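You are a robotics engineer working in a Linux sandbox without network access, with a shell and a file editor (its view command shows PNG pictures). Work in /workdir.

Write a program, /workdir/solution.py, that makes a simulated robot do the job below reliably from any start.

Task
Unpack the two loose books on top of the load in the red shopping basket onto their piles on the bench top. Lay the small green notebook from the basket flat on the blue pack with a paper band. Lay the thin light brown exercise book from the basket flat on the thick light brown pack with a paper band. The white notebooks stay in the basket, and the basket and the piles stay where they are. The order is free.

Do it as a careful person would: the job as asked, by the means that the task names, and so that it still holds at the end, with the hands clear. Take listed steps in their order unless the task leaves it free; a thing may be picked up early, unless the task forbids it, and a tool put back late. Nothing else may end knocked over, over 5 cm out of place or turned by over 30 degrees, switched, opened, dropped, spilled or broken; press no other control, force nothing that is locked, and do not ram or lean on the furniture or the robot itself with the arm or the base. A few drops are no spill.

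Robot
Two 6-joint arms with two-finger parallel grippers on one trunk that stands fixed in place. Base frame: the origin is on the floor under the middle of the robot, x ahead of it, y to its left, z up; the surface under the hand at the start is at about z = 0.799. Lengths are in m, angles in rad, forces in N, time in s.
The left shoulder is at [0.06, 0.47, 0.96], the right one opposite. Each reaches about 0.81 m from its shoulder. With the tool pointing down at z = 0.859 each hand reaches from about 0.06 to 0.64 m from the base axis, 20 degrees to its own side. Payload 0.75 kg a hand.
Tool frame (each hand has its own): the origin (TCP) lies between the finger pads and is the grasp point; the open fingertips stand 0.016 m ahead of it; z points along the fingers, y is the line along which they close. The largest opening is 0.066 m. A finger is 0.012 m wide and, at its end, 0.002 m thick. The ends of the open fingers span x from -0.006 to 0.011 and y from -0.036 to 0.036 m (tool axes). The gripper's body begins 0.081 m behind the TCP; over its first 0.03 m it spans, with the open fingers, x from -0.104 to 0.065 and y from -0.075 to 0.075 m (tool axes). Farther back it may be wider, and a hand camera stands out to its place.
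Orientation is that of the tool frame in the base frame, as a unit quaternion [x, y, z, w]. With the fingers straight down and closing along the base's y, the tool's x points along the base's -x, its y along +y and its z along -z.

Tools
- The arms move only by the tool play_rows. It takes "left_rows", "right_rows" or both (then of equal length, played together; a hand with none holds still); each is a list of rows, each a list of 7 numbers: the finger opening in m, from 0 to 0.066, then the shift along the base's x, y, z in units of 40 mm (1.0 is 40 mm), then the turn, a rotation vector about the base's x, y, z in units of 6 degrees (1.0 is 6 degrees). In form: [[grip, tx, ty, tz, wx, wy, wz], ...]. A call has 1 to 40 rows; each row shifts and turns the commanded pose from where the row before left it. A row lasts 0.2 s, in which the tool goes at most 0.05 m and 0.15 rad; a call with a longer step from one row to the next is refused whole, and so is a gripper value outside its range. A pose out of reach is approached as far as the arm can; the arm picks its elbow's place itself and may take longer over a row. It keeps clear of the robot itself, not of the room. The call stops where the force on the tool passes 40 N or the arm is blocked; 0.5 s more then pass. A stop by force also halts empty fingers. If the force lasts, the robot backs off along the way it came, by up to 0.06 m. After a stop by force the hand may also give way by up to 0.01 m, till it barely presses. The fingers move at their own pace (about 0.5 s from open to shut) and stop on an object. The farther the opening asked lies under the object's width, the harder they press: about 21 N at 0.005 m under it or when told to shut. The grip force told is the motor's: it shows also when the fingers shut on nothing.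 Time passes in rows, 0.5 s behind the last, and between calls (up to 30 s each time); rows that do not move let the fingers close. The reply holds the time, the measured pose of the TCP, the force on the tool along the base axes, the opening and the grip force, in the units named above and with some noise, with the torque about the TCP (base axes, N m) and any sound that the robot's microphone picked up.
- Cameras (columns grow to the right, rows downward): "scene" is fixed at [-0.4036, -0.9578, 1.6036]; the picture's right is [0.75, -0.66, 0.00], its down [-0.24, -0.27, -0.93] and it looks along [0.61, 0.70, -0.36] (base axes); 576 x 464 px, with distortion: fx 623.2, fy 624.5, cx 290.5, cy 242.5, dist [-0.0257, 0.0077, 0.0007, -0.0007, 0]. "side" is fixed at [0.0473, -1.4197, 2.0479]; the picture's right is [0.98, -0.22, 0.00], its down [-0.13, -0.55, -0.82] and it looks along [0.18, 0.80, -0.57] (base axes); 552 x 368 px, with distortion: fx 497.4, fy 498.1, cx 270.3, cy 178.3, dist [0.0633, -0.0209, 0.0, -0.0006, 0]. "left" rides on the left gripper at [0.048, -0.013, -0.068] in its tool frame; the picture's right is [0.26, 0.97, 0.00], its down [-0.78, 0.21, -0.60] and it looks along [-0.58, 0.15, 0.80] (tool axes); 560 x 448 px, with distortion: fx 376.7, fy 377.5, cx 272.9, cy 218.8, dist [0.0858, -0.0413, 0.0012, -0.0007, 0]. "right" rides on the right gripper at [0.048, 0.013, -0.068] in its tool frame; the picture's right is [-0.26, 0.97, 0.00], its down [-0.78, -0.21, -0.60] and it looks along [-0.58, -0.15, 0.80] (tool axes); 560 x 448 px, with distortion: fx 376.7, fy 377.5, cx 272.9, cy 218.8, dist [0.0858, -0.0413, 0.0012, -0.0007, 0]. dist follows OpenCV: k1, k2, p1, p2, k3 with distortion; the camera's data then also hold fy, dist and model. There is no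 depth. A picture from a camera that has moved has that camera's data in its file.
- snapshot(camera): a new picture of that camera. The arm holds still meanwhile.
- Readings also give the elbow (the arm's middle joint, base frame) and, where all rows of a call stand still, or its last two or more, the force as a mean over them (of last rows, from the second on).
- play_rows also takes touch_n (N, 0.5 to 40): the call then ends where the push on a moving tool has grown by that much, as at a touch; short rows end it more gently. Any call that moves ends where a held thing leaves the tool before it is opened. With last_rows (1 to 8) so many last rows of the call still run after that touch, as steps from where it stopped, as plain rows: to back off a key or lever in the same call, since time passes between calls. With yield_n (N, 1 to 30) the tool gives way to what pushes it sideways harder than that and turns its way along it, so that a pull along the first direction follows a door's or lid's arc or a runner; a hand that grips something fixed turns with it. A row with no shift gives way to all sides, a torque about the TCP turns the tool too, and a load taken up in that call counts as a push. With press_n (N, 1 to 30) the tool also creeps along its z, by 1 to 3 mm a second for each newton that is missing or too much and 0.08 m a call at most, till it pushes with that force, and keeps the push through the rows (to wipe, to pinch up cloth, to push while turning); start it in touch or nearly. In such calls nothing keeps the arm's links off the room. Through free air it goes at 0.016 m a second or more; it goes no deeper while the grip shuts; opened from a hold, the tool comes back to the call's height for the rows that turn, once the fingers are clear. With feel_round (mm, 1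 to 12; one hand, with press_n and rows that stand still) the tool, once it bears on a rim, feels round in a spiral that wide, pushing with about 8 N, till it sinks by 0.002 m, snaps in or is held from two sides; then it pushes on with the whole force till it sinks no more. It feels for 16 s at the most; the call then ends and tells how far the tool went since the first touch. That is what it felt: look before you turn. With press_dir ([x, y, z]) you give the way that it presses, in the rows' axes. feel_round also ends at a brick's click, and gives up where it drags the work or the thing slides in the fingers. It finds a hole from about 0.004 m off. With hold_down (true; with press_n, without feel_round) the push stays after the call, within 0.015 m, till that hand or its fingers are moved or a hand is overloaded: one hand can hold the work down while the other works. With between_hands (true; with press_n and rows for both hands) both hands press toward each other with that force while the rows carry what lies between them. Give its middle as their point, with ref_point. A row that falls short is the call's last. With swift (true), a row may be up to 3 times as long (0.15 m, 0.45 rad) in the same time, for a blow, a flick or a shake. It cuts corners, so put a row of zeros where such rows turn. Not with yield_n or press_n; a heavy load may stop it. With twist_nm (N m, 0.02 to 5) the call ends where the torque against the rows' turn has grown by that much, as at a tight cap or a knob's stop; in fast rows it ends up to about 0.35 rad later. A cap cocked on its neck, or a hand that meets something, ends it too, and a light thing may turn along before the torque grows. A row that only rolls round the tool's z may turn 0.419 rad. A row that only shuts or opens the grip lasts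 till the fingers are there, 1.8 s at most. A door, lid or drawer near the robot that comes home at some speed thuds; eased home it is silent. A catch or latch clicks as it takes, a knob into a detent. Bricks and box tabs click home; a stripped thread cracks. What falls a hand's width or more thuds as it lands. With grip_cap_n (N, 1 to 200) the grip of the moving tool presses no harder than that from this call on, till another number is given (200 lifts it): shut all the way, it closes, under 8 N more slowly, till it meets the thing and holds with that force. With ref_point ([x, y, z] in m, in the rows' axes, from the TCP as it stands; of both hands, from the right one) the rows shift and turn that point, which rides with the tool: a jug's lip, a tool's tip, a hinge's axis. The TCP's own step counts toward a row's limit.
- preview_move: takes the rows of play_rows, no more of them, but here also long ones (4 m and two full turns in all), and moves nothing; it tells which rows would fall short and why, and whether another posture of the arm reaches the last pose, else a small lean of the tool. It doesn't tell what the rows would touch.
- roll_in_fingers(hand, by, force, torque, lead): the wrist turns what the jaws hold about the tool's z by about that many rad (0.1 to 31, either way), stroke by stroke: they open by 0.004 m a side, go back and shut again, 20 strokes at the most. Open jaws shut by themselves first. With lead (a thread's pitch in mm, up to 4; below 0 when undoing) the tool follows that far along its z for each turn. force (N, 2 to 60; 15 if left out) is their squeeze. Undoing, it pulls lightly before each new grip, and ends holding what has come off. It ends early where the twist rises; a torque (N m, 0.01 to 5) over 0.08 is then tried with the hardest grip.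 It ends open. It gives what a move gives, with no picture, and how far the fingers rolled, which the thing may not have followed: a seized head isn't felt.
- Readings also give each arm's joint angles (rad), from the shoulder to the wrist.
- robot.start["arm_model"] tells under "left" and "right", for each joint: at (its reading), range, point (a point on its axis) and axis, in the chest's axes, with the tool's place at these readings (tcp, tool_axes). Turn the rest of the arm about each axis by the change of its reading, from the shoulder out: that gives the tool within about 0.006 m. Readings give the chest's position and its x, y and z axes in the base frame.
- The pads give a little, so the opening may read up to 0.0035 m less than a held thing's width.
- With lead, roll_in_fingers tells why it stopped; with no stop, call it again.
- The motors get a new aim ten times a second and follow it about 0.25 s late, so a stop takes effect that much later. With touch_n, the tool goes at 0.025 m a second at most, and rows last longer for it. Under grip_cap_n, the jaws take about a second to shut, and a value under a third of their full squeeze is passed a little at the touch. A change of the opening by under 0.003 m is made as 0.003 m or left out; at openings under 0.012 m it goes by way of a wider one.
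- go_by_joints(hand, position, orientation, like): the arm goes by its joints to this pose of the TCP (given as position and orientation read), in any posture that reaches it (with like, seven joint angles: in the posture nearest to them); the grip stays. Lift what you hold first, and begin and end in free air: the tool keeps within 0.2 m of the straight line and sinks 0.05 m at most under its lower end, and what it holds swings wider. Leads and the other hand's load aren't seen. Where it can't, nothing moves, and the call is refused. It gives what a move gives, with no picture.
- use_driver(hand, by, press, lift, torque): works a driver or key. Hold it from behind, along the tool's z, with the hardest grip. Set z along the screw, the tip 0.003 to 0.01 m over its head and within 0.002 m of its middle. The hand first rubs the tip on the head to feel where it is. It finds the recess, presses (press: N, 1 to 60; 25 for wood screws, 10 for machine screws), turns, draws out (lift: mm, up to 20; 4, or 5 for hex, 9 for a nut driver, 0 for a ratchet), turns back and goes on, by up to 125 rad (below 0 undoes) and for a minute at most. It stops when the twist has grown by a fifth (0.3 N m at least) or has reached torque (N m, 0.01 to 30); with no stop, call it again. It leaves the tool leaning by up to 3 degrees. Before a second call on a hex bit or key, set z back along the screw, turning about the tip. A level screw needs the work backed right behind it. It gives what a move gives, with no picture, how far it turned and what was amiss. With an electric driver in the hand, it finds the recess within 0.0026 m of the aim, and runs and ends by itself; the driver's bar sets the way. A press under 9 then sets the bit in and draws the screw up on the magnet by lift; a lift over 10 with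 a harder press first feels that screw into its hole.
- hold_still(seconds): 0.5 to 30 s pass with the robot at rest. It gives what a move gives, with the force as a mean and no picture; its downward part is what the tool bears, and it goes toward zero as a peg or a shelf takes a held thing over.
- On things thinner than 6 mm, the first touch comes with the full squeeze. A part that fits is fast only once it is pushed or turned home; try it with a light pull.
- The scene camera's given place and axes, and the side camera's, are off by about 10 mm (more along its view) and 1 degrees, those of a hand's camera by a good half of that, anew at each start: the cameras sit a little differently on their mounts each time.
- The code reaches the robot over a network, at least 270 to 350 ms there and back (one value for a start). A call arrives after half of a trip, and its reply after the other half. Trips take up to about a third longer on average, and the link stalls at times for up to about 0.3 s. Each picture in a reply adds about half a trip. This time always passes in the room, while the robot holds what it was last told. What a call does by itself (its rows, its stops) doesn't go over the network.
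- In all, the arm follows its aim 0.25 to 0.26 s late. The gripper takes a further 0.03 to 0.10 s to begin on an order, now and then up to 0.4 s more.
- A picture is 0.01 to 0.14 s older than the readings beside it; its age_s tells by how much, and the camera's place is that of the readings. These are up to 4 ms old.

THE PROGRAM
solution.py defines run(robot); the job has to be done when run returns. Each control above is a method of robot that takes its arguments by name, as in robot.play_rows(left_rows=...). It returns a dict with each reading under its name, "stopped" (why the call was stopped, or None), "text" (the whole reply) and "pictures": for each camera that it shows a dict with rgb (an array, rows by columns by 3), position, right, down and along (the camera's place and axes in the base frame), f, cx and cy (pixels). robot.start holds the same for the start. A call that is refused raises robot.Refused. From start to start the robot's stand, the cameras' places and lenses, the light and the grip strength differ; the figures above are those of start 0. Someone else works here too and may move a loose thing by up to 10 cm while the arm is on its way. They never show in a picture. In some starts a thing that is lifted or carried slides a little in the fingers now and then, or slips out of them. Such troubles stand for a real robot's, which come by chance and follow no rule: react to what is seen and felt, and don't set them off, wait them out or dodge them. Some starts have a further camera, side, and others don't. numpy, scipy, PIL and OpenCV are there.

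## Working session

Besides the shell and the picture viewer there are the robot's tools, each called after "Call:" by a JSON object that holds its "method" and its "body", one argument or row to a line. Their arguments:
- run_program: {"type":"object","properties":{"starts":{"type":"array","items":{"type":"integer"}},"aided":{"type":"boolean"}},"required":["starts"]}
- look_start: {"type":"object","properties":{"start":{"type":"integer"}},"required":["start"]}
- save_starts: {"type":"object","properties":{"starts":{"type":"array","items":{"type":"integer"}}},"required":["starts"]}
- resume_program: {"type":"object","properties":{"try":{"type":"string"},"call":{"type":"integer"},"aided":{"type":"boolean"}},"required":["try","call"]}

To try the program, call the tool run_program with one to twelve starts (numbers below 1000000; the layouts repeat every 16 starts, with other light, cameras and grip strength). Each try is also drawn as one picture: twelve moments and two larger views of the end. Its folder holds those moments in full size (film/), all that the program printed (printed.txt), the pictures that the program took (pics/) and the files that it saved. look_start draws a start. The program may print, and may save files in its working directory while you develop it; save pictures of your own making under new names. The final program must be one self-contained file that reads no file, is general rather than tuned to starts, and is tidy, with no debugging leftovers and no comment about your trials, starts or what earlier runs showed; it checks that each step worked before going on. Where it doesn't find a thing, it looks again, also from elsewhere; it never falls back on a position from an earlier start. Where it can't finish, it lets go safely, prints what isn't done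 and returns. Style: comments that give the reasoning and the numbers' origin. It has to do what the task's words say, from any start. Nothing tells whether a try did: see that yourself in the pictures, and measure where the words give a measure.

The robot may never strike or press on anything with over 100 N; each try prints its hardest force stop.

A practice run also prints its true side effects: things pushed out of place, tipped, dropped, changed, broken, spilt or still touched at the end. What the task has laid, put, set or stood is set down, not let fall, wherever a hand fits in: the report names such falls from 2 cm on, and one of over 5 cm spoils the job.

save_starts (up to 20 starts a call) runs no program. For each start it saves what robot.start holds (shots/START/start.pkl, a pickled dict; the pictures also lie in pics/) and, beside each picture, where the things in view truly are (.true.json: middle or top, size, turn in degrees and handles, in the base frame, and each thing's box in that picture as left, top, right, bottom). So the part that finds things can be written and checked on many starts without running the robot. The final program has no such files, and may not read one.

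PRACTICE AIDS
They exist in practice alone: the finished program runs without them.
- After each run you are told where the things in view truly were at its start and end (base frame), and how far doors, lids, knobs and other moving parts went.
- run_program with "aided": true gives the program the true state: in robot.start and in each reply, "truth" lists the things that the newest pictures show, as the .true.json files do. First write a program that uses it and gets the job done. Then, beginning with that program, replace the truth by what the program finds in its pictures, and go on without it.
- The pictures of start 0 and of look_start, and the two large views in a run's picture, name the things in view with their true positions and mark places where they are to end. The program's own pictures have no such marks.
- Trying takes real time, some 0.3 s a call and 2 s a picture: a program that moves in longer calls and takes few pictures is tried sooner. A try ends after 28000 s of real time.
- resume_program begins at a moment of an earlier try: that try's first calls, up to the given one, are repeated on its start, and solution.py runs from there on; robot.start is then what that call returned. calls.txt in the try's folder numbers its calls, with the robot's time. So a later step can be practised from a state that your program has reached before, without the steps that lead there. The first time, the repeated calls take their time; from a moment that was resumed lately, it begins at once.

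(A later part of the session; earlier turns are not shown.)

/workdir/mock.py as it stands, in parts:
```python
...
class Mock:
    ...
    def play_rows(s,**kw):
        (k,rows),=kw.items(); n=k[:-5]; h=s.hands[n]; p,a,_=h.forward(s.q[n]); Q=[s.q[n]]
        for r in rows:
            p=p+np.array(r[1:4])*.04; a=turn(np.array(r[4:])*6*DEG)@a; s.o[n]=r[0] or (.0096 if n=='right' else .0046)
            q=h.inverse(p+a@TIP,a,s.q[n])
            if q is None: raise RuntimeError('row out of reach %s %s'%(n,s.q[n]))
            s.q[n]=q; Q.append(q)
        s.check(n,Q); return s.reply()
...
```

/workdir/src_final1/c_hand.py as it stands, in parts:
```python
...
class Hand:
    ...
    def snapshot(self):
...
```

Call:
{"method": "run_program", "body": {
  "starts": [4004,15013,27014,38007,51210,77773,120002,345679,500001,654316,808083,999998]
}}

```text
start 4004: the program ran to its end; ended at 207 s after 120 calls; force stops 0; side effects: none; picture: runs/023_start4004/film.png
truly, at the start (base frame, m): small plain notebook middle [0.459, -0.027, 1.197], turned -94.0 degrees; small notebook pack of six middle [0.416, -0.34, 0.932], turned -4.0 degrees; exercise book middle [0.487, -0.034, 1.19], turned -94.0 degrees; exercise book pack of six middle [0.455, 0.289, 0.907], turned -94.0 degrees; notebook pack of five middle [0.436, -0.341, 0.894], turned -94.0 degrees; notebook pack of five middle [0.436, -0.341, 0.859], turned -94.0 degrees; bench basket rear handle middle [0.544, -0.214, 1.169], turned to -0.0 degrees (shut 0.0, open 92.0); bench basket pull handle middle [0.573, 0.249, 1.032], turned to -0.0 degrees (shut 0.0, open 140.0); notebook pack of four middle [0.476, 0.308, 0.867], turned -4.0 degrees; notebook pack of five middle [0.436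, -0.341, 0.824], turned -94.0 degrees; notebook pack of four middle [0.479, 0.358, 0.827], turned -4.0 degrees; bench basket front handle middle [0.566, 0.148, 1.169], turned to -0.0 degrees (shut 0.0, open 92.0); bench basket rear left wheel middle [0.397, -0.201, 0.838], turned to -0.0 degrees (shut 0.0, open 360.0)
truly, at the end (base frame, m): small plain notebook middle [0.418, -0.348, 0.957], turned -4.0 degrees; small notebook pack of six middle [0.416, -0.34, 0.932], turned -4.0 degrees; exercise book middle [0.458, 0.288, 0.93], turned 177.0 degrees; exercise book pack of six middle [0.455, 0.289, 0.907], turned -94.0 degrees; bench basket rear handle middle [0.544, -0.214, 1.169], turned to -0.0 degrees (shut 0.0, open 92.0); notebook pack of five middle [0.436, -0.341, 0.894], turned -94.0 degrees; bench basket pull handle middle [0.573, 0.249, 1.032], turned to -0.0 degrees (shut 0.0, open 140.0); bench basket front handle middle [0.566, 0.148, 1.169], turned to -0.0 degrees (shut 0.0, open 92.0); notebook pack of five middle [0.436, -0.341, 0.859], turned -94.0 degrees; notebook pack of four middle [0.476, 0.308, 0.867], turned -4.0 degrees
truly, parts that move: bench basket rear handle turns from 0 (shut) to 92 (open) degrees: -0 at the start, -0 to -0 on the way, -0 at the end; bench basket pull handle turns from 0 (shut) to 140 (open) degrees: -0 at the start, -0 to -0 on the way, -0 at the end; bench basket front handle turns from 0 (shut) to 92 (open) degrees: -0 at the start, -0 to -0 on the way, -0 at the end; bench basket rear left wheel turns from 0 (shut) to 360 (open) degrees: -0 at the start, -0 to -0 on the way, -0 at the end; white grid notebook cover turns from 0 (shut) to 180 (open) degrees: -0 at the start, -0 to -0 on the way, -0 at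 the end; bench basket front left wheel turns from 0 (shut) to 360 (open) degrees: -0 at the start, -0 to -0 on the way, -0 at the end; bench basket front right wheel turns from 0 (shut) to 360 (open) degrees: -0 at the start, -0 to -0 on the way, -0 at the end
The green notebook lies on the blue pack, 7 mm off its middle.
The exercise book lies on the brown pack, 1 mm off its middle.

start 15013: the program ran to its end; ended at 212 s after 122 calls; force stops 0; side effects: none; picture: runs/023_start15013/film.png
truly, at the start (base frame, m): small plain notebook middle [0.506, -0.006, 1.188], turned -85.0 degrees; small notebook pack of six middle [0.499, -0.318, 0.922], turned 5.0 degrees; exercise book middle [0.526, -0.005, 1.18], turned -85.0 degrees; exercise book pack of six middle [0.448, 0.31, 0.897], turned -85.0 degrees; bench basket pull handle middle [0.571, 0.287, 1.023], turned to -0.0 degrees (shut 0.0, open 140.0); notebook pack of four middle [0.467, 0.332, 0.857], turned 5.0 degrees; notebook pack of five middle [0.519, -0.316, 0.885], turned -85.0 degrees; notebook pack of four middle [0.463, 0.381, 0.817], turned 5.0 degrees; bench basket front handle middle [0.579, 0.186, 1.159], turned to -0.0 degrees (shut 0.0, open 92.0); notebook pack of five middle [0.519, -0.316, 0.85], turned -85.0 degrees; bench basket rear handle middle [0.608, -0.175, 1.159], turned to -0.0 degrees (shut 0.0, open 92.0); notebook pack of five middle [0.519, -0.316, 0.815], turned -85.0 degrees
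truly, at the end (base frame, m): small plain notebook middle [0.5, -0.325, 0.947], turned 5.0 degrees; small notebook pack of six middle [0.499, -0.318, 0.922], turned 5.0 degrees; exercise book middle [0.451, 0.312, 0.92], turned -175.0 degrees; exercise book pack of six middle [0.448, 0.31, 0.897], turned -85.0 degrees; bench basket pull handle middle [0.571, 0.287, 1.023], turned to -0.0 degrees (shut 0.0, open 140.0); bench basket front handle middle [0.579, 0.186, 1.159], turned to -0.0 degrees (shut 0.0, open 92.0); bench basket rear handle middle [0.608, -0.175, 1.159], turned to -0.0 degrees (shut 0.0, open 92.0); notebook pack of four middle [0.467, 0.332, 0.857], turned 5.0 degrees; notebook pack of five middle [0.519, -0.316, 0.885], turned -85.0 degrees
truly, parts that move: bench basket pull handle turns from 0 (shut) to 140 (open) degrees: -0 at the start, -0 to -0 on the way, -0 at the end; bench basket front handle turns from 0 (shut) to 92 (open) degrees: -0 at the start, -0 to -0 on the way, -0 at the end; bench basket rear handle turns from 0 (shut) to 92 (open) degrees: -0 at the start, -0 to -0 on the way, -0 at the end; bench basket rear left wheel turns from 0 (shut) to 360 (open) degrees: -0 at the start, -0 to -0 on the way, -0 at the end; white grid notebook cover turns from 0 (shut) to 180 (open) degrees: -0 at the start, -0 to -0 on the way, -0 at the end; white ruled notebook cover turns from 0 (shut) to 180 (open) degrees: -0 at the start, -0 to -0 on the way, -0 at the end; bench basket rear right wheel turns from 0 (shut) to 360 (open) degrees: -0 at the start, -0 to -0 on the way, -0 at the end; bench basket front left wheel turns from 0 (shut) to 360 (open) degrees: -0 at the start, -0 to -0 on the way, -0 at the end
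The green notebook lies on the blue pack, 6 mm off its middle.
The exercise book lies on the brown pack, 1 mm off its middle.

start 27014: the program ran to its end; ended at 198 s after 120 calls; force stops 0; side effects: none; picture: runs/023_start27014/film.png
truly, at the start (base frame, m): small plain notebook middle [0.488, 0.023, 1.186], turned -93.0 degrees; small notebook pack of six middle [0.44, -0.285, 0.92], turned -3.0 degrees; exercise book middle [0.508, 0.022, 1.178], turned -93.0 degrees; exercise book pack of six middle [0.472, 0.344, 0.895], turned -93.0 degrees; bench basket pull handle middle [0.59, 0.306, 1.021], turned to -0.0 degrees (shut 0.0, open 140.0); notebook pack of five middle [0.46, -0.286, 0.883], turned -93.0 degrees; notebook pack of four middle [0.493, 0.363, 0.855], turned -3.0 degrees; bench basket front handle middle [0.585, 0.205, 1.157], turned to -0.0 degrees (shut 0.0, open 92.0); notebook pack of five middle [0.46, -0.286, 0.848], turned -93.0 degrees; notebook pack of four middle [0.495, 0.413, 0.815], turned -3.0 degrees; bench basket rear handle middle [0.567, -0.157, 1.157], turned to -0.0 degrees (shut 0.0, open 92.0); notebook pack of five middle [0.46, -0.286, 0.813], turned -93.0 degrees; bench basket front left wheel middle [0.437, 0.209, 0.826], turned to -0.0 degrees (shut 0.0, open 360.0)
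truly, at the end (base frame, m): small plain notebook middle [0.441, -0.295, 0.945], turned -3.0 degrees; small notebook pack of six middle [0.44, -0.285, 0.92], turned -3.0 degrees; exercise book middle [0.476, 0.344, 0.918], turned 177.0 degrees; exercise book pack of six middle [0.472, 0.344, 0.895], turned -93.0 degrees; bench basket front handle middle [0.585, 0.205, 1.157], turned to -0.0 degrees (shut 0.0, open 92.0); bench basket pull handle middle [0.59, 0.306, 1.021], turned to -0.0 degrees (shut 0.0, open 140.0); bench basket rear handle middle [0.567, -0.157, 1.157], turned to -0.0 degrees (shut 0.0, open 92.0); notebook pack of four middle [0.493, 0.363, 0.855], turned -3.0 degrees; notebook pack of five middle [0.46, -0.286, 0.883], turned -93.0 degrees
truly, parts that move: bench basket pull handle turns from 0 (shut) to 140 (open) degrees: -0 at the start, -0 to -0 on the way, -0 at the end; bench basket front handle turns from 0 (shut) to 92 (open) degrees: -0 at the start, -0 to -0 on the way, -0 at the end; bench basket rear handle turns from 0 (shut) to 92 (open) degrees: -0 at the start, -0 to -0 on the way, -0 at the end; bench basket front left wheel turns from 0 (shut) to 360 (open) degrees: -0 at the start, -0.1 to -0 on the way, -0.1 at the end; bench basket rear left wheel turns from 0 (shut) to 360 (open) degrees: -0 at the start, -0.1 to -0 on the way, -0.1 at the end; white grid notebook cover turns from 0 (shut) to 180 (open) degrees: -0 at the start, -0 to -0 on the way, -0 at the end; white ruled notebook cover turns from 0 (shut) to 180 (open) degrees: -0 at the start, -0 to -0 on the way, -0 at the end; white grid notebook cover turns from 0 (shut) to 180 (open) degrees: -0 at the start, -0 to -0 on the way, -0 at the end
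The green notebook lies on the blue pack, 8 mm off its middle.
The exercise book lies on the brown pack, 2 mm off its middle.

start 38007: the program ran to its end; ended at 200 s after 120 calls; force stops 0; side effects: none; picture: runs/023_start38007/film.png
truly, at the start (base frame, m): small plain notebook middle [0.467, -0.032, 1.189], turned -92.0 degrees; small notebook pack of six middle [0.433, -0.346, 0.923], turned -2.0 degrees; exercise book middle [0.498, -0.028, 1.181], turned -92.0 degrees; exercise book pack of six middle [0.454, 0.284, 0.898], turned -92.0 degrees; notebook pack of five middle [0.453, -0.346, 0.885], turned -92.0 degrees; bench basket rear handle middle [0.557, -0.216, 1.16], turned to -0.0 degrees (shut 0.0, open 92.0); notebook pack of five middle [0.453, -0.346, 0.85], turned -92.0 degrees; bench basket pull handle middle [0.572, 0.247, 1.023], turned to -0.0 degrees (shut 0.0, open 140.0); notebook pack of four middle [0.474, 0.303, 0.858], turned -2.0 degrees; notebook pack of five middle [0.453, -0.346, 0.815], turned -92.0 degrees; notebook pack of four middle [0.476, 0.353, 0.818], turned -2.0 degrees; bench basket front handle middle [0.569, 0.146, 1.16], turned to -0.0 degrees (shut 0.0, open 92.0); bench basket rear left wheel middle [0.409, -0.208, 0.829], turned to -0.0 degrees (shut 0.0, open 360.0)
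truly, at the end (base frame, m): small plain notebook middle [0.434, -0.354, 0.948], turned -3.0 degrees; small notebook pack of six middle [0.433, -0.346, 0.923], turned -2.0 degrees; exercise book middle [0.458, 0.285, 0.921], turned 178.0 degrees; exercise book pack of six middle [0.454, 0.284, 0.898], turned -92.0 degrees; bench basket rear handle middle [0.557, -0.216, 1.16], turned to -0.0 degrees (shut 0.0, open 92.0); notebook pack of five middle [0.453, -0.346, 0.885], turned -92.0 degrees; bench basket pull handle middle [0.572, 0.247, 1.023], turned to -0.0 degrees (shut 0.0, open 140.0); bench basket front handle middle [0.569, 0.146, 1.16], turned to -0.0 degrees (shut 0.0, open 92.0); notebook pack of five middle [0.453, -0.346, 0.85], turned -92.0 degrees
truly, parts that move: bench basket rear handle turns from 0 (shut) to 92 (open) degrees: -0 at the start, -0 to -0 on the way, -0 at the end; bench basket pull handle turns from 0 (shut) to 140 (open) degrees: -0 at the start, -0 to -0 on the way, -0 at the end; bench basket front handle turns from 0 (shut) to 92 (open) degrees: -0 at the start, -0 to -0 on the way, -0 at the end; bench basket rear left wheel turns from 0 (shut) to 360 (open) degrees: -0 at the start, -0 to -0 on the way, -0 at the end; white grid notebook cover turns from 0 (shut) to 180 (open) degrees: -0 at the start, -0 to -0 on the way, -0 at the end; bench basket rear right wheel turns from 0 (shut) to 360 (open) degrees: -0 at the start, -0 to -0 on the way, -0 at the end; bench basket front left wheel turns from 0 (shut) to 360 (open) degrees: -0 at the start, -0 to -0 on the way, -0 at the end; bench basket front right wheel turns from 0 (shut) to 360 (open) degrees: -0 at the start, -0 to -0 on the way, -0 at the end
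The green notebook lies on the blue pack, 10 mm off its middle.
The exercise book lies on the brown pack, 0 mm off its middle.

start 51210: the program ran to its end; ended at 204 s after 123 calls; force stops 0; side effects: none; picture: runs/023_start51210/film.png
truly, at the start (base frame, m): small plain notebook middle [0.509, 0.002, 1.191], turned -94.0 degrees; small notebook pack of six middle [0.455, -0.305, 0.926], turned -4.0 degrees; exercise book middle [0.529, 0.0, 1.183], turned -94.0 degrees; exercise book pack of six middle [0.5, 0.323, 0.901], turned -94.0 degrees; notebook pack of five middle [0.475, -0.306, 0.888], turned -94.0 degrees; notebook pack of five middle [0.475, -0.306, 0.853], turned -94.0 degrees; bench basket pull handle middle [0.618, 0.282, 1.026], turned to -0.0 degrees (shut 0.0, open 140.0); notebook pack of four middle [0.522, 0.342, 0.861], turned -4.0 degrees; bench basket rear handle middle [0.584, -0.18, 1.163], turned to -0.0 degrees (shut 0.0, open 92.0); notebook pack of four middle [0.525, 0.392, 0.821], turned -4.0 degrees; notebook pack of five middle [0.475, -0.306, 0.818], turned -94.0 degrees; bench basket front handle middle [0.61, 0.181, 1.163], turned to -0.0 degrees (shut 0.0, open 92.0)
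truly, at the end (base frame, m): small plain notebook middle [0.45, -0.317, 0.951], turned -4.0 degrees; small notebook pack of six middle [0.455, -0.305, 0.926], turned -4.0 degrees; exercise book middle [0.501, 0.324, 0.923], turned 175.0 degrees; exercise book pack of six middle [0.5, 0.323, 0.901], turned -94.0 degrees; bench basket rear handle middle [0.584, -0.18, 1.163], turned to -0.0 degrees (shut 0.0, open 92.0); bench basket pull handle middle [0.618, 0.282, 1.026], turned to -0.0 degrees (shut 0.0, open 140.0); bench basket front handle middle [0.61, 0.181, 1.163], turned to -0.0 degrees (shut 0.0, open 92.0); notebook pack of five middle [0.475, -0.306, 0.888], turned -94.0 degrees; notebook pack of four middle [0.522, 0.342, 0.861], turned -4.0 degrees
truly, parts that move: bench basket pull handle turns from 0 (shut) to 140 (open) degrees: -0 at the start, -0 to -0 on the way, -0 at the end; bench basket rear handle turns from 0 (shut) to 92 (open) degrees: -0 at the start, -0 to -0 on the way, -0 at the end; bench basket front handle turns from 0 (shut) to 92 (open) degrees: -0 at the start, -0 to -0 on the way, -0 at the end; bench basket rear left wheel turns from 0 (shut) to 360 (open) degrees: -0 at the start, -0 to -0 on the way, -0 at the end; white grid notebook cover turns from 0 (shut) to 180 (open) degrees: -0 at the start, -0 to -0 on the way, -0 at the end; bench basket rear right wheel turns from 0 (shut) to 360 (open) degrees: -0 at the start, -0 to -0 on the way, -0 at the end; bench basket front left wheel turns from 0 (shut) to 360 (open) degrees: -0 at the start, -0 to -0 on the way, -0 at the end; bench basket front right wheel turns from 0 (shut) to 360 (open) degrees: -0 at the start, -0 to -0 on the way, -0 at the end
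The green notebook lies on the blue pack, 12 mm off its middle.
The exercise book lies on the brown pack, 0 mm off its middle.

start 77773: the program ran to its end; ended at 198 s after 119 calls; force stops 0; side effects: none; picture: runs/023_start77773/film.png
truly, at the start (base frame, m): small plain notebook middle [0.532, 0.014, 1.188], turned -95.0 degrees; small notebook pack of six middle [0.47, -0.292, 0.922], turned -5.0 degrees; exercise book middle [0.552, 0.012, 1.18], turned -95.0 degrees; exercise book pack of six middle [0.531, 0.335, 0.897], turned -95.0 degrees; notebook pack of five middle [0.49, -0.294, 0.885], turned -95.0 degrees; notebook pack of five middle [0.49, -0.294, 0.85], turned -95.0 degrees; notebook pack of four middle [0.552, 0.353, 0.857], turned -5.0 degrees; bench basket pull handle middle [0.647, 0.291, 1.023], turned to -0.0 degrees (shut 0.0, open 140.0); bench basket rear handle middle [0.603, -0.17, 1.159], turned to -0.0 degrees (shut 0.0, open 92.0); notebook pack of five middle [0.49, -0.294, 0.815], turned -95.0 degrees; notebook pack of four middle [0.557, 0.403, 0.817], turned -5.0 degrees; bench basket front handle middle [0.637, 0.191, 1.159], turned to -0.0 degrees (shut 0.0, open 92.0)
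truly, at the end (base frame, m): small plain notebook middle [0.472, -0.3, 0.947], turned -5.0 degrees; small notebook pack of six middle [0.47, -0.292, 0.922], turned -5.0 degrees; exercise book middle [0.535, 0.333, 0.92], turned 175.0 degrees; exercise book pack of six middle [0.531, 0.335, 0.897], turned -95.0 degrees; bench basket front handle middle [0.637, 0.191, 1.159], turned to -0.0 degrees (shut 0.0, open 92.0); bench basket pull handle middle [0.647, 0.291, 1.023], turned to -0.0 degrees (shut 0.0, open 140.0); bench basket rear handle middle [0.603, -0.17, 1.159], turned to -0.0 degrees (shut 0.0, open 92.0); notebook pack of five middle [0.49, -0.294, 0.885], turned -95.0 degrees
truly, parts that move: bench basket pull handle turns from 0 (shut) to 140 (open) degrees: -0 at the start, -0 to -0 on the way, -0 at the end; bench basket rear handle turns from 0 (shut) to 92 (open) degrees: -0 at the start, -0 to -0 on the way, -0 at the end; bench basket front handle turns from 0 (shut) to 92 (open) degrees: -0 at the start, -0 to -0 on the way, -0 at the end; bench basket rear left wheel turns from 0 (shut) to 360 (open) degrees: -0 at the start, -0 to -0 on the way, -0 at the end; white grid notebook cover turns from 0 (shut) to 180 (open) degrees: -0 at the start, -0 to -0 on the way, -0 at the end; white ruled notebook cover turns from 0 (shut) to 180 (open) degrees: -0 at the start, -0 to -0 on the way, -0 at the end; white grid notebook cover turns from 0 (shut) to 180 (open) degrees: -0 at the start, -0 to -0 on the way, -0 at the end; white grid notebook cover turns from 0 (shut) to 180 (open) degrees: -0 at the start, -0 to -0 on the way, -0 at the end
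The green notebook lies on the blue pack, 8 mm off its middle.
The exercise book lies on the brown pack, 1 mm off its middle.

start 120002: the program ran to its end; ended at 213 s after 126 calls; force stops 0; side effects: none; picture: runs/023_start120002/film.png
truly, at the start (base frame, m): small plain notebook middle [0.533, 0.015, 1.185], turned -97.0 degrees; small notebook pack of six middle [0.465, -0.289, 0.92], turned -7.0 degrees; exercise book middle [0.553, 0.012, 1.178], turned -97.0 degrees; exercise book pack of six middle [0.538, 0.336, 0.895], turned -97.0 degrees; notebook pack of five middle [0.485, -0.292, 0.883], turned -97.0 degrees; notebook pack of five middle [0.485, -0.292, 0.848], turned -97.0 degrees; notebook pack of four middle [0.561, 0.354, 0.855], turned -7.0 degrees; bench basket pull handle middle [0.654, 0.29, 1.021], turned to -0.0 degrees (shut 0.0, open 140.0); bench basket rear handle middle [0.6, -0.17, 1.157], turned to -0.0 degrees (shut 0.0, open 92.0); notebook pack of five middle [0.485, -0.292, 0.813], turned -97.0 degrees; notebook pack of four middle [0.567, 0.403, 0.815], turned -7.0 degrees; bench basket front handle middle [0.642, 0.189, 1.157], turned to -0.0 degrees (shut 0.0, open 92.0)
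truly, at the end (base frame, m): small plain notebook middle [0.465, -0.299, 0.945], turned -7.0 degrees; small notebook pack of six middle [0.465, -0.289, 0.92], turned -7.0 degrees; exercise book middle [0.542, 0.338, 0.918], turned 173.0 degrees; exercise book pack of six middle [0.539, 0.336, 0.895], turned -97.0 degrees; bench basket rear handle middle [0.6, -0.17, 1.157], turned to -0.0 degrees (shut 0.0, open 92.0); bench basket pull handle middle [0.654, 0.29, 1.021], turned to -0.0 degrees (shut 0.0, open 140.0); bench basket front handle middle [0.642, 0.189, 1.157], turned to -0.0 degrees (shut 0.0, open 92.0); notebook pack of five middle [0.485, -0.292, 0.883], turned -97.0 degrees
truly, parts that move: bench basket pull handle turns from 0 (shut) to 140 (open) degrees: -0 at the start, -0 to -0 on the way, -0 at the end; bench basket rear handle turns from 0 (shut) to 92 (open) degrees: -0 at the start, -0 to -0 on the way, -0 at the end; bench basket front handle turns from 0 (shut) to 92 (open) degrees: -0 at the start, -0 to -0 on the way, -0 at the end; bench basket rear left wheel turns from 0 (shut) to 360 (open) degrees: -0 at the start, -0 to -0 on the way, -0 at the end; white grid notebook cover turns from 0 (shut) to 180 (open) degrees: -0 at the start, -0 to -0 on the way, -0 at the end; white ruled notebook cover turns from 0 (shut) to 180 (open) degrees: -0 at the start, -0 to -0 on the way, -0 at the end; bench basket front left wheel turns from 0 (shut) to 360 (open) degrees: -0 at the start, -0 to -0 on the way, -0 at the end; bench basket front right wheel turns from 0 (shut) to 360 (open) degrees: -0 at the start, -0 to -0 on the way, -0 at the end
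Trouble: the green notebook's edge is not before the fingers.
The green notebook lies on the blue pack, 10 mm off its middle.
The exercise book lies on the brown pack, 1 mm off its middle.

start 345679: the program ran to its end; ended at 202 s after 120 calls; force stops 0; side effects: none; picture: runs/023_start345679/film.png
truly, at the start (base frame, m): small plain notebook middle [0.494, 0.003, 1.182], turned -92.0 degrees; small notebook pack of six middle [0.449, -0.306, 0.917], turned -2.0 degrees; exercise book middle [0.514, 0.002, 1.175], turned -92.0 degrees; exercise book pack of six middle [0.476, 0.324, 0.892], turned -92.0 degrees; notebook pack of five middle [0.469, -0.307, 0.879], turned -92.0 degrees; bench basket pull handle middle [0.594, 0.286, 1.017], turned to -0.0 degrees (shut 0.0, open 140.0); notebook pack of four middle [0.497, 0.343, 0.852], turned -2.0 degrees; notebook pack of five middle [0.469, -0.307, 0.844], turned -92.0 degrees; bench basket rear handle middle [0.574, -0.177, 1.154], turned to -0.0 degrees (shut 0.0, open 92.0); notebook pack of four middle [0.499, 0.393, 0.812], turned -2.0 degrees; bench basket front handle middle [0.59, 0.185, 1.154], turned to -0.0 degrees (shut 0.0, open 92.0); notebook pack of five middle [0.469, -0.307, 0.809], turned -92.0 degrees
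truly, at the end (base frame, m): small plain notebook middle [0.449, -0.315, 0.942], turned -3.0 degrees; small notebook pack of six middle [0.449, -0.306, 0.917], turned -2.0 degrees; exercise book middle [0.48, 0.326, 0.914], turned 177.0 degrees; exercise book pack of six middle [0.476, 0.324, 0.892], turned -92.0 degrees; bench basket rear handle middle [0.574, -0.177, 1.154], turned to -0.0 degrees (shut 0.0, open 92.0); bench basket pull handle middle [0.594, 0.286, 1.017], turned to -0.0 degrees (shut 0.0, open 140.0); bench basket front handle middle [0.59, 0.185, 1.154], turned to -0.0 degrees (shut 0.0, open 92.0); notebook pack of five middle [0.469, -0.306, 0.879], turned -92.0 degrees
truly, parts that move: bench basket pull handle turns from 0 (shut) to 140 (open) degrees: -0 at the start, -0 to -0 on the way, -0 at the end; bench basket rear handle turns from 0 (shut) to 92 (open) degrees: -0 at the start, -0 to -0 on the way, -0 at the end; bench basket front handle turns from 0 (shut) to 92 (open) degrees: -0 at the start, -0 to -0 on the way, -0 at the end; bench basket rear left wheel turns from 0 (shut) to 360 (open) degrees: -0 at the start, -0.1 to -0 on the way, -0.1 at the end; white grid notebook cover turns from 0 (shut) to 180 (open) degrees: -0 at the start, -0 to -0 on the way, -0 at the end; white ruled notebook cover turns from 0 (shut) to 180 (open) degrees: -0 at the start, -0 to -0 on the way, -0 at the end; bench basket rear right wheel turns from 0 (shut) to 360 (open) degrees: -0.1 at the start, -0.1 to -0.1 on the way, -0.1 at the end; bench basket front left wheel turns from 0 (shut) to 360 (open) degrees: -0.1 at the start, -0.1 to -0.1 on the way, -0.1 at the end
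The green notebook lies on the blue pack, 8 mm off its middle.
The exercise book lies on the brown pack, 1 mm off its middle.

start 500001: the program ran to its end; ended at 211 s after 119 calls; force stops 0; side effects: none; picture: runs/023_start500001/film.png
truly, at the start (base frame, m): small plain notebook middle [0.498, -0.019, 1.192], turned -93.0 degrees; small notebook pack of six middle [0.462, -0.328, 0.926], turned -3.0 degrees; exercise book middle [0.534, -0.012, 1.184], turned -93.0 degrees; exercise book pack of six middle [0.496, 0.301, 0.901], turned -93.0 degrees; notebook pack of five middle [0.482, -0.329, 0.888], turned -93.0 degrees; notebook pack of five middle [0.482, -0.329, 0.853], turned -93.0 degrees; bench basket rear handle middle [0.589, -0.201, 1.163], turned to -0.0 degrees (shut 0.0, open 92.0); notebook pack of four middle [0.517, 0.32, 0.861], turned -3.0 degrees; bench basket pull handle middle [0.614, 0.262, 1.026], turned to -0.0 degrees (shut 0.0, open 140.0); notebook pack of five middle [0.482, -0.329, 0.818], turned -93.0 degrees; notebook pack of four middle [0.52, 0.37, 0.821], turned -3.0 degrees; bench basket front handle middle [0.609, 0.161, 1.163], turned to -0.0 degrees (shut 0.0, open 92.0)
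truly, at the end (base frame, m): small plain notebook middle [0.463, -0.338, 0.951], turned -3.0 degrees; small notebook pack of six middle [0.462, -0.328, 0.926], turned -3.0 degrees; exercise book middle [0.501, 0.301, 0.924], turned 177.0 degrees; exercise book pack of six middle [0.496, 0.301, 0.901], turned -93.0 degrees; bench basket rear handle middle [0.589, -0.201, 1.163], turned to -0.0 degrees (shut 0.0, open 92.0); notebook pack of five middle [0.482, -0.329, 0.888], turned -93.0 degrees; bench basket pull handle middle [0.614, 0.262, 1.026], turned to -0.0 degrees (shut 0.0, open 140.0); bench basket front handle middle [0.609, 0.161, 1.163], turned to -0.0 degrees (shut 0.0, open 92.0); notebook pack of five middle [0.482, -0.329, 0.853], turned -93.0 degrees
truly, parts that move: bench basket rear handle turns from 0 (shut) to 92 (open) degrees: -0 at the start, -0 to -0 on the way, -0 at the end; bench basket pull handle turns from 0 (shut) to 140 (open) degrees: -0 at the start, -0 to -0 on the way, -0 at the end; bench basket front handle turns from 0 (shut) to 92 (open) degrees: -0 at the start, -0 to -0 on the way, -0 at the end; bench basket rear left wheel turns from 0 (shut) to 360 (open) degrees: -0 at the start, -0 to -0 on the way, -0 at the end; white grid notebook cover turns from 0 (shut) to 180 (open) degrees: -0 at the start, -0 to -0 on the way, -0 at the end; bench basket rear right wheel turns from 0 (shut) to 360 (open) degrees: -0 at the start, -0 to -0 on the way, -0 at the end; white ruled notebook cover turns from 0 (shut) to 180 (open) degrees: -0 at the start, -0 to -0 on the way, -0 at the end; white grid notebook cover turns from 0 (shut) to 180 (open) degrees: -0 at the start, -0 to -0 on the way, -0 at the end
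The green notebook lies on the blue pack, 7 mm off its middle.
The exercise book lies on the brown pack, 2 mm off its middle.

start 654316: the program ran to its end; ended at 202 s after 120 calls; force stops 0; side effects: none; picture: runs/023_start654316/film.png
truly, at the start (base frame, m): small plain notebook middle [0.537, 0.013, 1.185], turned -87.0 degrees; small notebook pack of six middle [0.532, -0.302, 0.92], turned 3.0 degrees; exercise book middle [0.566, 0.01, 1.177], turned -87.0 degrees; exercise book pack of six middle [0.495, 0.327, 0.895], turned -87.0 degrees; bench basket pull handle middle [0.617, 0.301, 1.02], turned to -0.0 degrees (shut 0.0, open 140.0); notebook pack of four middle [0.514, 0.348, 0.855], turned 3.0 degrees; notebook pack of four middle [0.511, 0.398, 0.815], turned 3.0 degrees; notebook pack of five middle [0.552, -0.301, 0.882], turned -87.0 degrees; bench basket front handle middle [0.623, 0.2, 1.157], turned to -0.0 degrees (shut 0.0, open 92.0); notebook pack of five middle [0.552, -0.301, 0.847], turned -87.0 degrees
truly, at the end (base frame, m): small plain notebook middle [0.534, -0.311, 0.945], turned 3.0 degrees; small notebook pack of six middle [0.532, -0.302, 0.92], turned 3.0 degrees; exercise book middle [0.501, 0.328, 0.917], turned -177.0 degrees; exercise book pack of six middle [0.495, 0.327, 0.895], turned -87.0 degrees; bench basket pull handle middle [0.617, 0.301, 1.02], turned to -0.0 degrees (shut 0.0, open 140.0); bench basket front handle middle [0.623, 0.2, 1.157], turned to -0.0 degrees (shut 0.0, open 92.0)
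truly, parts that move: bench basket pull handle turns from 0 (shut) to 140 (open) degrees: -0 at the start, -0 to -0 on the way, -0 at the end; bench basket front handle turns from 0 (shut) to 92 (open) degrees: -0 at the start, -0 to -0 on the way, -0 at the end; bench basket rear handle turns from 0 (shut) to 92 (open) degrees: -0 at the start, -0 to -0 on the way, -0 at the end; bench basket rear left wheel turns from 0 (shut) to 360 (open) degrees: -0 at the start, -0 to -0 on the way, -0 at the end; white grid notebook cover turns from 0 (shut) to 180 (open) degrees: -0 at the start, -0 to -0 on the way, -0 at the end; bench basket rear right wheel turns from 0 (shut) to 360 (open) degrees: -0 at the start, -0 to -0 on the way, -0 at the end; white ruled notebook cover turns from 0 (shut) to 180 (open) degrees: -0 at the start, -0 to -0 on the way, -0 at the end; bench basket front left wheel turns from 0 (shut) to 360 (open) degrees: -0 at the start, -0 to -0 on the way, -0 at the end
The green notebook lies on the blue pack, 6 mm off its middle.
The exercise book lies on the brown pack, 4 mm off its middle.

start 808083: the program ran to its end; ended at 209 s after 120 calls; force stops 0; side effects: none; picture: runs/023_start808083/film.png
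truly, at the start (base frame, m): small plain notebook middle [0.494, -0.008, 1.198], turned -96.0 degrees; small notebook pack of six middle [0.441, -0.319, 0.932], turned -6.0 degrees; exercise book middle [0.526, -0.006, 1.19], turned -96.0 degrees; exercise book pack of six middle [0.501, 0.308, 0.907], turned -96.0 degrees; notebook pack of five middle [0.461, -0.321, 0.895], turned -96.0 degrees; notebook pack of five middle [0.461, -0.321, 0.86], turned -96.0 degrees; bench basket rear handle middle [0.573, -0.197, 1.169], turned to -0.0 degrees (shut 0.0, open 92.0); notebook pack of four middle [0.523, 0.326, 0.867], turned -6.0 degrees; bench basket pull handle middle [0.618, 0.264, 1.033], turned to -0.0 degrees (shut 0.0, open 140.0); notebook pack of five middle [0.461, -0.321, 0.825], turned -96.0 degrees; notebook pack of four middle [0.528, 0.376, 0.827], turned -6.0 degrees; bench basket front handle middle [0.608, 0.163, 1.169], turned to -0.0 degrees (shut 0.0, open 92.0); bench basket rear left wheel middle [0.426, -0.18, 0.838], turned to -0.0 degrees (shut 0.0, open 360.0)
truly, at the end (base frame, m): small plain notebook middle [0.439, -0.327, 0.957], turned -6.0 degrees; small notebook pack of six middle [0.441, -0.319, 0.932], turned -6.0 degrees; exercise book middle [0.501, 0.309, 0.93], turned 174.0 degrees; exercise book pack of six middle [0.501, 0.308, 0.907], turned -96.0 degrees; bench basket rear handle middle [0.573, -0.197, 1.169], turned to -0.0 degrees (shut 0.0, open 92.0); notebook pack of five middle [0.461, -0.321, 0.895], turned -96.0 degrees; bench basket pull handle middle [0.618, 0.264, 1.033], turned to -0.0 degrees (shut 0.0, open 140.0); bench basket front handle middle [0.608, 0.163, 1.169], turned to -0.0 degrees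 (shut 0.0, open 92.0); notebook pack of five middle [0.461, -0.321, 0.86], turned -96.0 degrees; notebook pack of four middle [0.523, 0.326, 0.867], turned -6.0 degrees
truly, parts that move: bench basket rear handle turns from 0 (shut) to 92 (open) degrees: -0 at the start, -0 to -0 on the way, -0 at the end; bench basket pull handle turns from 0 (shut) to 140 (open) degrees: -0 at the start, -0 to -0 on the way, -0 at the end; bench basket front handle turns from 0 (shut) to 92 (open) degrees: -0 at the start, -0 to -0 on the way, -0 at the end; bench basket rear left wheel turns from 0 (shut) to 360 (open) degrees: -0 at the start, -0 to -0 on the way, -0 at the end; white grid notebook cover turns from 0 (shut) to 180 (open) degrees: -0 at the start, -0 to -0 on the way, -0 at the end; bench basket rear right wheel turns from 0 (shut) to 360 (open) degrees: -0 at the start, -0 to -0 on the way, -0 at the end; white ruled notebook cover turns from 0 (shut) to 180 (open) degrees: -0 at the start, -0 to -0 on the way, -0 at the end; white grid notebook cover turns from 0 (shut) to 180 (open) degrees: -0 at the start, -0 to -0 on the way, -0 at the end
The green notebook lies on the blue pack, 8 mm off its middle.
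The exercise book lies on the brown pack, 0 mm off its middle.

start 999998: the program ran to its end; ended at 226 s after 138 calls; force stops 0; side effects: none; picture: runs/023_start999998/film.png
truly, at the start (base frame, m): small plain notebook middle [0.509, -0.011, 1.193], turned -95.0 degrees; small notebook pack of six middle [0.455, -0.327, 0.927], turned -5.0 degrees; exercise book middle [0.535, -0.023, 1.185], turned -95.0 degrees; exercise book pack of six middle [0.512, 0.3, 0.902], turned -95.0 degrees; notebook pack of five middle [0.475, -0.329, 0.89], turned -95.0 degrees; notebook pack of five middle [0.475, -0.329, 0.855], turned -95.0 degrees; bench basket rear handle middle [0.587, -0.205, 1.164], turned to -0.0 degrees (shut 0.0, open 92.0); notebook pack of five middle [0.475, -0.329, 0.82], turned -95.0 degrees; notebook pack of four middle [0.534, 0.318, 0.862], turned -5.0 degrees; bench basket pull handle middle [0.629, 0.257, 1.028], turned to -0.0 degrees (shut 0.0, open 140.0); notebook pack of four middle [0.538, 0.368, 0.822], turned -5.0 degrees; bench basket front handle middle [0.62, 0.156, 1.164], turned to -0.0 degrees (shut 0.0, open 92.0); bench basket rear left wheel middle [0.44, -0.188, 0.833], turned to -0.0 degrees (shut 0.0, open 360.0)
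truly, at the end (base frame, m): small plain notebook middle [0.423, -0.331, 0.952], turned 3.0 degrees; small notebook pack of six middle [0.464, -0.33, 0.927], turned -1.0 degrees; exercise book middle [0.517, 0.297, 0.925], turned 174.0 degrees; exercise book pack of six middle [0.512, 0.3, 0.902], turned -95.0 degrees; bench basket rear handle middle [0.587, -0.203, 1.164], turned to -0.0 degrees (shut 0.0, open 92.0); notebook pack of five middle [0.475, -0.329, 0.89], turned -95.0 degrees; bench basket pull handle middle [0.629, 0.258, 1.028], turned to -0.0 degrees (shut 0.0, open 140.0); bench basket front handle middle [0.62, 0.158, 1.164], turned to -0.0 degrees (shut 0.0, open 92.0)
truly, parts that move: bench basket rear handle turns from 0 (shut) to 92 (open) degrees: -0 at the start, -0 to -0 on the way, -0 at the end; bench basket pull handle turns from 0 (shut) to 140 (open) degrees: -0 at the start, -0 to -0 on the way, -0 at the end; bench basket front handle turns from 0 (shut) to 92 (open) degrees: -0 at the start, -0 to -0 on the way, -0 at the end; bench basket rear left wheel turns from 0 (shut) to 360 (open) degrees: -0 at the start, -3 to -0 on the way, -3 at the end; white grid notebook cover turns from 0 (shut) to 180 (open) degrees: -0 at the start, -0 to -0 on the way, -0 at the end; white ruled notebook cover turns from 0 (shut) to 180 (open) degrees: -0 at the start, -0 to -0 on the way, -0 at the end; bench basket rear right wheel turns from 0 (shut) to 360 (open) degrees: -0 at the start, -3 to -0 on the way, -3 at the end; bench basket front left wheel turns from 0 (shut) to 360 (open) degrees: -3 at the start, -3 to -3 on the way, -3 at the end
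Trouble: the green notebook lies too far off the pack's middle.
Trouble: the green notebook lies too far off the pack's middle.
Trouble: the green notebook lies too far off the pack's middle.
Not done: the green notebook does not lie squarely on the blue pack.
The exercise book lies on the brown pack, 1 mm off its middle.
```

```bash
cd /workdir && ls runs/023_start999998/pics | grep right.png | tr '\n' ' '; echo; ls runs/023_start120002/pics | grep right.png | tr '\n' ' '; echo; sed -n 44,72p runs/023_start999998/calls.txt | tr '\n' ';'; python3 - <<'E'
import cv2,numpy as np,glob
a=sorted(glob.glob('runs/023_start999998/pics/*_right.png'));b=sorted(glob.glob('runs/023_start120002/pics/*_right.png'))
print(a[9:12],b[9:12])
ims=[cv2.imread(f) for f in a[9:12]+b[9:12]]
cv2.imwrite('m.png',np.vstack([np.hstack(ims[:3]),np.hstack(ims[3:])]))
E
```

```text
000_right.png 003_right.png 006_right.png 008_right.png 011_right.png 016_right.png 018_right.png 021_right.png 023_right.png 070_right.png 073_right.png 082_right.png 087_right.png 092_right.png 
000_right.png 003_right.png 006_right.png 008_right.png 011_right.png 016_right.png 018_right.png 021_right.png 023_right.png 064_right.png 067_right.png 072_right.png 074_right.png 083_right.png 
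44 72.7 s play_rows;45 74.4 s play_rows;46 76.2 s play_rows;47 78.0 s play_rows;48 80.3 s play_rows;49 82.7 s play_rows;50 83.9 s play_rows;51 86.7 s play_rows;52 88.6 s play_rows;53 91.0 s go_by_joints;54 91.3 s snapshot;55 93.4 s go_by_joints;56 93.7 s snapshot;57 95.4 s play_rows;58 98.6 s play_rows;59 100.6 s play_rows;60 102.3 s play_rows;61 104.1 s play_rows;62 105.9 s go_by_joints;63 106.2 s snapshot;64 107.7 s play_rows;65 109.7 s go_by_joints;66 111.6 s go_by_joints;67 111.9 s snapshot;68 113.4 s play_rows;69 115.3 s go_by_joints;70 117.2 s go_by_joints;71 117.5 s snapshot;72 119.0 s play_rows;['runs/023_start999998/pics/070_right.png', 'runs/023_start999998/pics/073_right.png', 'runs/023_start999998/pics/082_right.png'] ['runs/023_start120002/pics/064_right.png', 'runs/023_start120002/pics/067_right.png', 'runs/023_start120002/pics/072_right.png']
```

View /workdir/m.png

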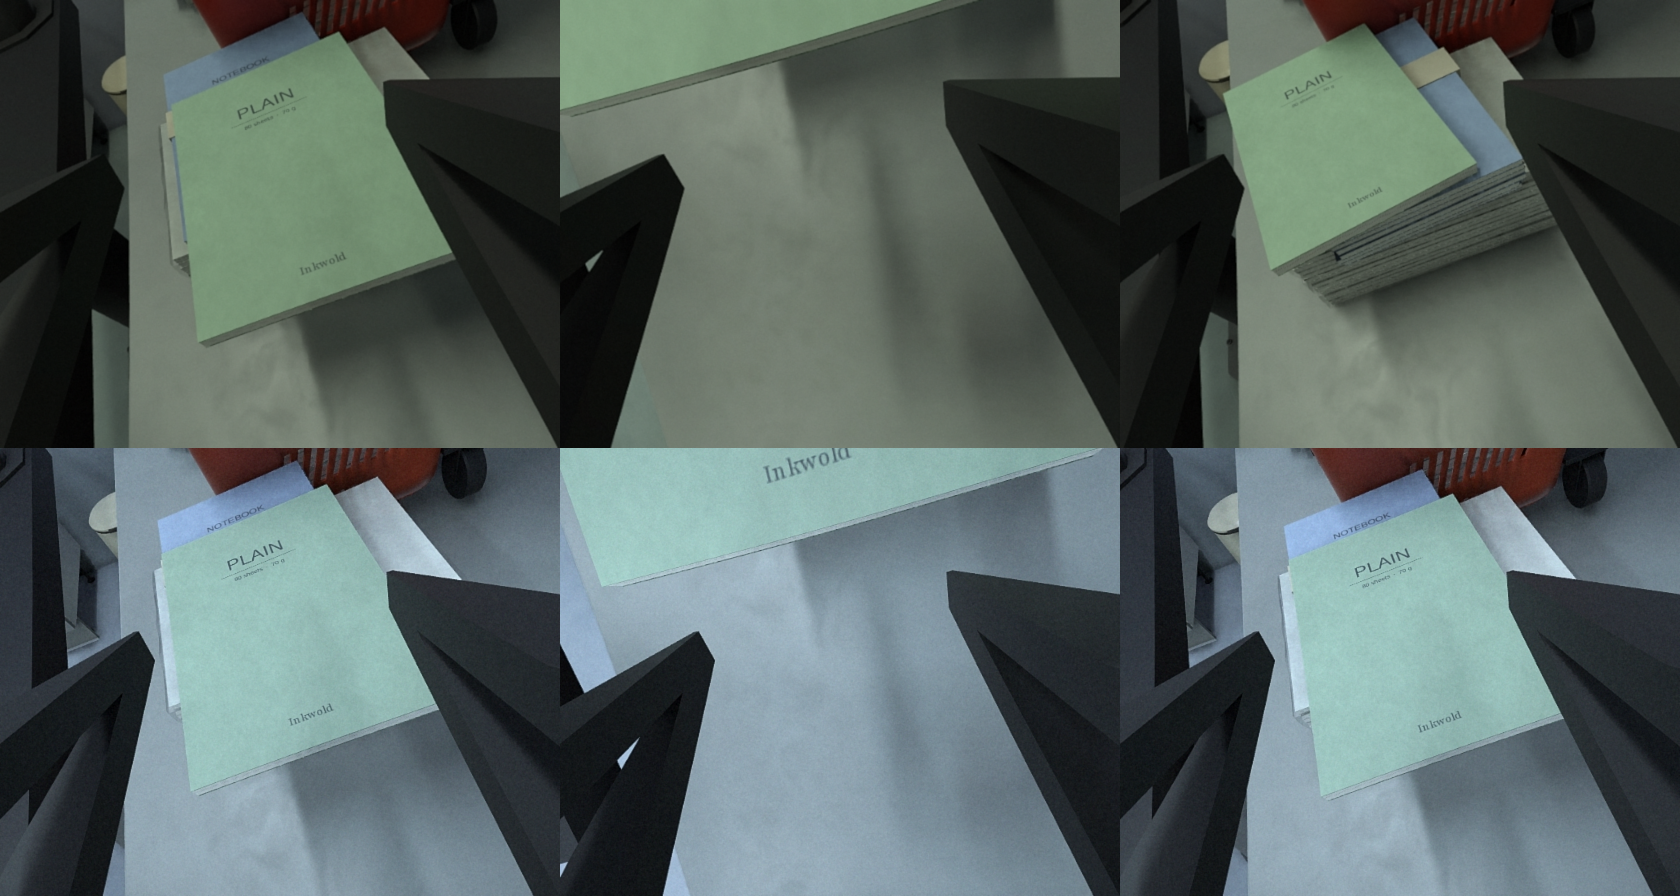

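```bash
cd /workdir && cat > solution.py <<'E'
import numpy as np
def run(robot):
    def tell(r0):
        r = robot.snapshot(camera='scene')
        T = r.get('truth') or []
        T = T['things'] if isinstance(T, dict) else T
        print((np.array(r0['right_position'])*1000).round(), np.round(r0['right_contact_force']), *[((np.array(t['centre'])*1000).round().astype(int).tolist(), int(t['yaw']), t['tilt']) for t in T if t['name'].startswith('small')])
        return T
    T = tell(robot.start)
    print([(t['name'], t['size']) for t in T if t['name'].startswith('small')])
    d = np.array([0.03, 1, 0])
    r = robot.play_rows(right_rows=[[0.066, *(d * 0.006 / 0.04), 0, 0, 0]] * 3)
    tell(r)
    for i in range(14):
        r = robot.play_rows(right_rows=[[0.066, *(d * 0.005 / 0.04), 0, 0, 0]])
        tell(r)
E
```

```text
(no output)
```

Call:
{"method": "resume_program", "body": {
  "try": "023_start999998",
  "call": 57,
  "aided": true
}}

```text
start 999998: the program ran to its end; ended at 119 s after 31 calls; force stops 0; side effects: rack green is still touched; picture: runs/024_start999998/film.png
truly, at the start (base frame, m): small plain notebook middle [0.509, -0.011, 1.193], turned -95.0 degrees; small notebook pack of six middle [0.455, -0.327, 0.927], turned -5.0 degrees; exercise book middle [0.535, -0.023, 1.185], turned -95.0 degrees; exercise book pack of six middle [0.512, 0.3, 0.902], turned -95.0 degrees; notebook pack of five middle [0.475, -0.329, 0.89], turned -95.0 degrees; notebook pack of five middle [0.475, -0.329, 0.855], turned -95.0 degrees; bench basket rear handle middle [0.587, -0.205, 1.164], turned to -0.0 degrees (shut 0.0, open 92.0); notebook pack of five middle [0.475, -0.329, 0.82], turned -95.0 degrees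; notebook pack of four middle [0.534, 0.318, 0.862], turned -5.0 degrees; bench basket pull handle middle [0.629, 0.257, 1.028], turned to -0.0 degrees (shut 0.0, open 140.0); notebook pack of four middle [0.538, 0.368, 0.822], turned -5.0 degrees; bench basket front handle middle [0.62, 0.156, 1.164], turned to -0.0 degrees (shut 0.0, open 92.0); bench basket rear left wheel middle [0.44, -0.188, 0.833], turned to -0.0 degrees (shut 0.0, open 360.0)
truly, at the end (base frame, m): small plain notebook middle [0.462, -0.339, 0.952], turned -6.0 degrees; small notebook pack of six middle [0.455, -0.327, 0.927], turned -5.0 degrees; exercise book middle [0.535, -0.023, 1.185], turned -95.0 degrees; exercise book pack of six middle [0.512, 0.3, 0.902], turned -95.0 degrees; notebook pack of five middle [0.475, -0.329, 0.89], turned -95.0 degrees; notebook pack of five middle [0.475, -0.329, 0.855], turned -95.0 degrees; notebook pack of five middle [0.475, -0.329, 0.82], turned -95.0 degrees; bench basket rear left wheel middle [0.44, -0.188, 0.833], turned to -0.0 degrees (shut 0.0, open 360.0); bench basket rear handle middle [0.587, -0.205, 1.164], turned to -0.0 degrees (shut 0.0, open 92.0); bench basket rear right wheel middle [0.734, -0.215, 0.833], turned to -0.0 degrees (shut 0.0, open 360.0); notebook pack of four middle [0.534, 0.318, 0.862], turned -5.0 degrees; bench basket pull handle middle [0.629, 0.257, 1.028], turned to -0.0 degrees (shut 0.0, open 140.0); notebook pack of four middle [0.538, 0.368, 0.822], turned -5.0 degrees; notebook pack of three middle [0.602, -0.034, 0.969], turned 177.0 degrees; bench basket front handle middle [0.62, 0.156, 1.164], turned to -0.0 degrees (shut 0.0, open 92.0)
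truly, parts that move: bench basket rear handle turns from 0 (shut) to 92 (open) degrees: -0 at the start, -0 to -0 on the way, -0 at the end; bench basket pull handle turns from 0 (shut) to 140 (open) degrees: -0 at the start, -0 to -0 on the way, -0 at the end; bench basket front handle turns from 0 (shut) to 92 (open) degrees: -0 at the start, -0 to -0 on the way, -0 at the end; bench basket rear left wheel turns from 0 (shut) to 360 (open) degrees: -0 at the start, -0 to -0 on the way, -0 at the end; white grid notebook cover turns from 0 (shut) to 180 (open) degrees: -0 at the start, -0 to -0 on the way, -0 at the end; white ruled notebook cover turns from 0 (shut) to 180 (open) degrees: -0 at the start, -0 to -0 on the way, -0 at the end; bench basket rear right wheel turns from 0 (shut) to 360 (open) degrees: -0 at the start, -0 to -0 on the way, -0 at the end
[ 439. -539.  946.] [ 5. -2.  5.] ([456, -403, 952], -6, 0) ([455, -327, 927], -5, 0)
[('small plain notebook', [0.15, 0.21, 0.01]), ('small notebook pack of six', [0.15, 0.21, 0.04])]
[ 440. -522.  940.] [11. -5.  4.] ([456, -403, 952], -6, 0) ([455, -327, 927], -5, 0)
[ 439. -517.  938.] [13. -6.  2.] ([456, -403, 952], -6, 0) ([455, -327, 927], -5, 0)
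[ 440. -514.  936.] [15. -6.  1.] ([457, -400, 952], -6, 0) ([455, -327, 927], -5, 0)
[ 440. -509.  934.] [16. -7.  0.] ([457, -395, 952], -6, 0) ([455, -327, 927], -5, 0)
[ 439. -502.  933.] [18. -8. -0.] ([457, -390, 952], -6, 0) ([455, -327, 927], -5, 0)
[ 438. -498.  933.] [16. -6. -0.] ([457, -385, 952], -6, 0) ([455, -327, 927], -5, 0)
[ 440. -493.  934.] [18. -7. -1.] ([458, -380, 952], -6, 0) ([455, -327, 927], -5, 0)
[ 439. -488.  934.] [18. -6. -0.] ([458, -374, 952], -6, 0) ([455, -327, 927], -5, 0)
[ 440. -482.  934.] [18. -6. -0.] ([459, -369, 952], -6, 0) ([455, -327, 927], -5, 0)
[ 440. -478.  935.] [18. -6.  0.] ([459, -365, 952], -6, 0) ([455, -327, 927], -5, 0)
[ 440. -473.  935.] [17. -6.  1.] ([460, -360, 952], -6, 0) ([455, -327, 927], -5, 0)
[ 440. -468.  934.] [19. -4. -0.] ([460, -355, 952], -6, 0) ([455, -327, 927], -5, 0)
[ 440. -462.  934.] [17. -4. -1.] ([461, -349, 952], -6, 0) ([455, -327, 927], -5, 0)
[ 440. -457.  934.] [19. -5.  0.] ([461, -344, 952], -6, 0) ([455, -327, 927], -5, 0)
[ 440. -452.  933.] [18. -4.  1.] ([462, -339, 952], -6, 0) ([455, -327, 927], -5, 0)
```

```bash
cd /workdir && cp solution.py probe_step.py && cat > solution.py <<'E'
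import numpy as np
def run(robot):
    r0 = robot.start
    robot.snapshot(camera='right')
    r = robot.snapshot(camera='scene')
    T = r.get('truth') or []
    T = T['things'] if isinstance(T, dict) else T
    print((np.array(r0['right_position'])*1000).round(1), np.round(r0['right_contact_force']), *[((np.array(t['centre'])*1000).round().astype(int).tolist(), int(t['yaw']), t['tilt']) for t in T if t['name'].startswith('small')])
    print(r0['text'][-400:])
E
```

```text
(no output)
```

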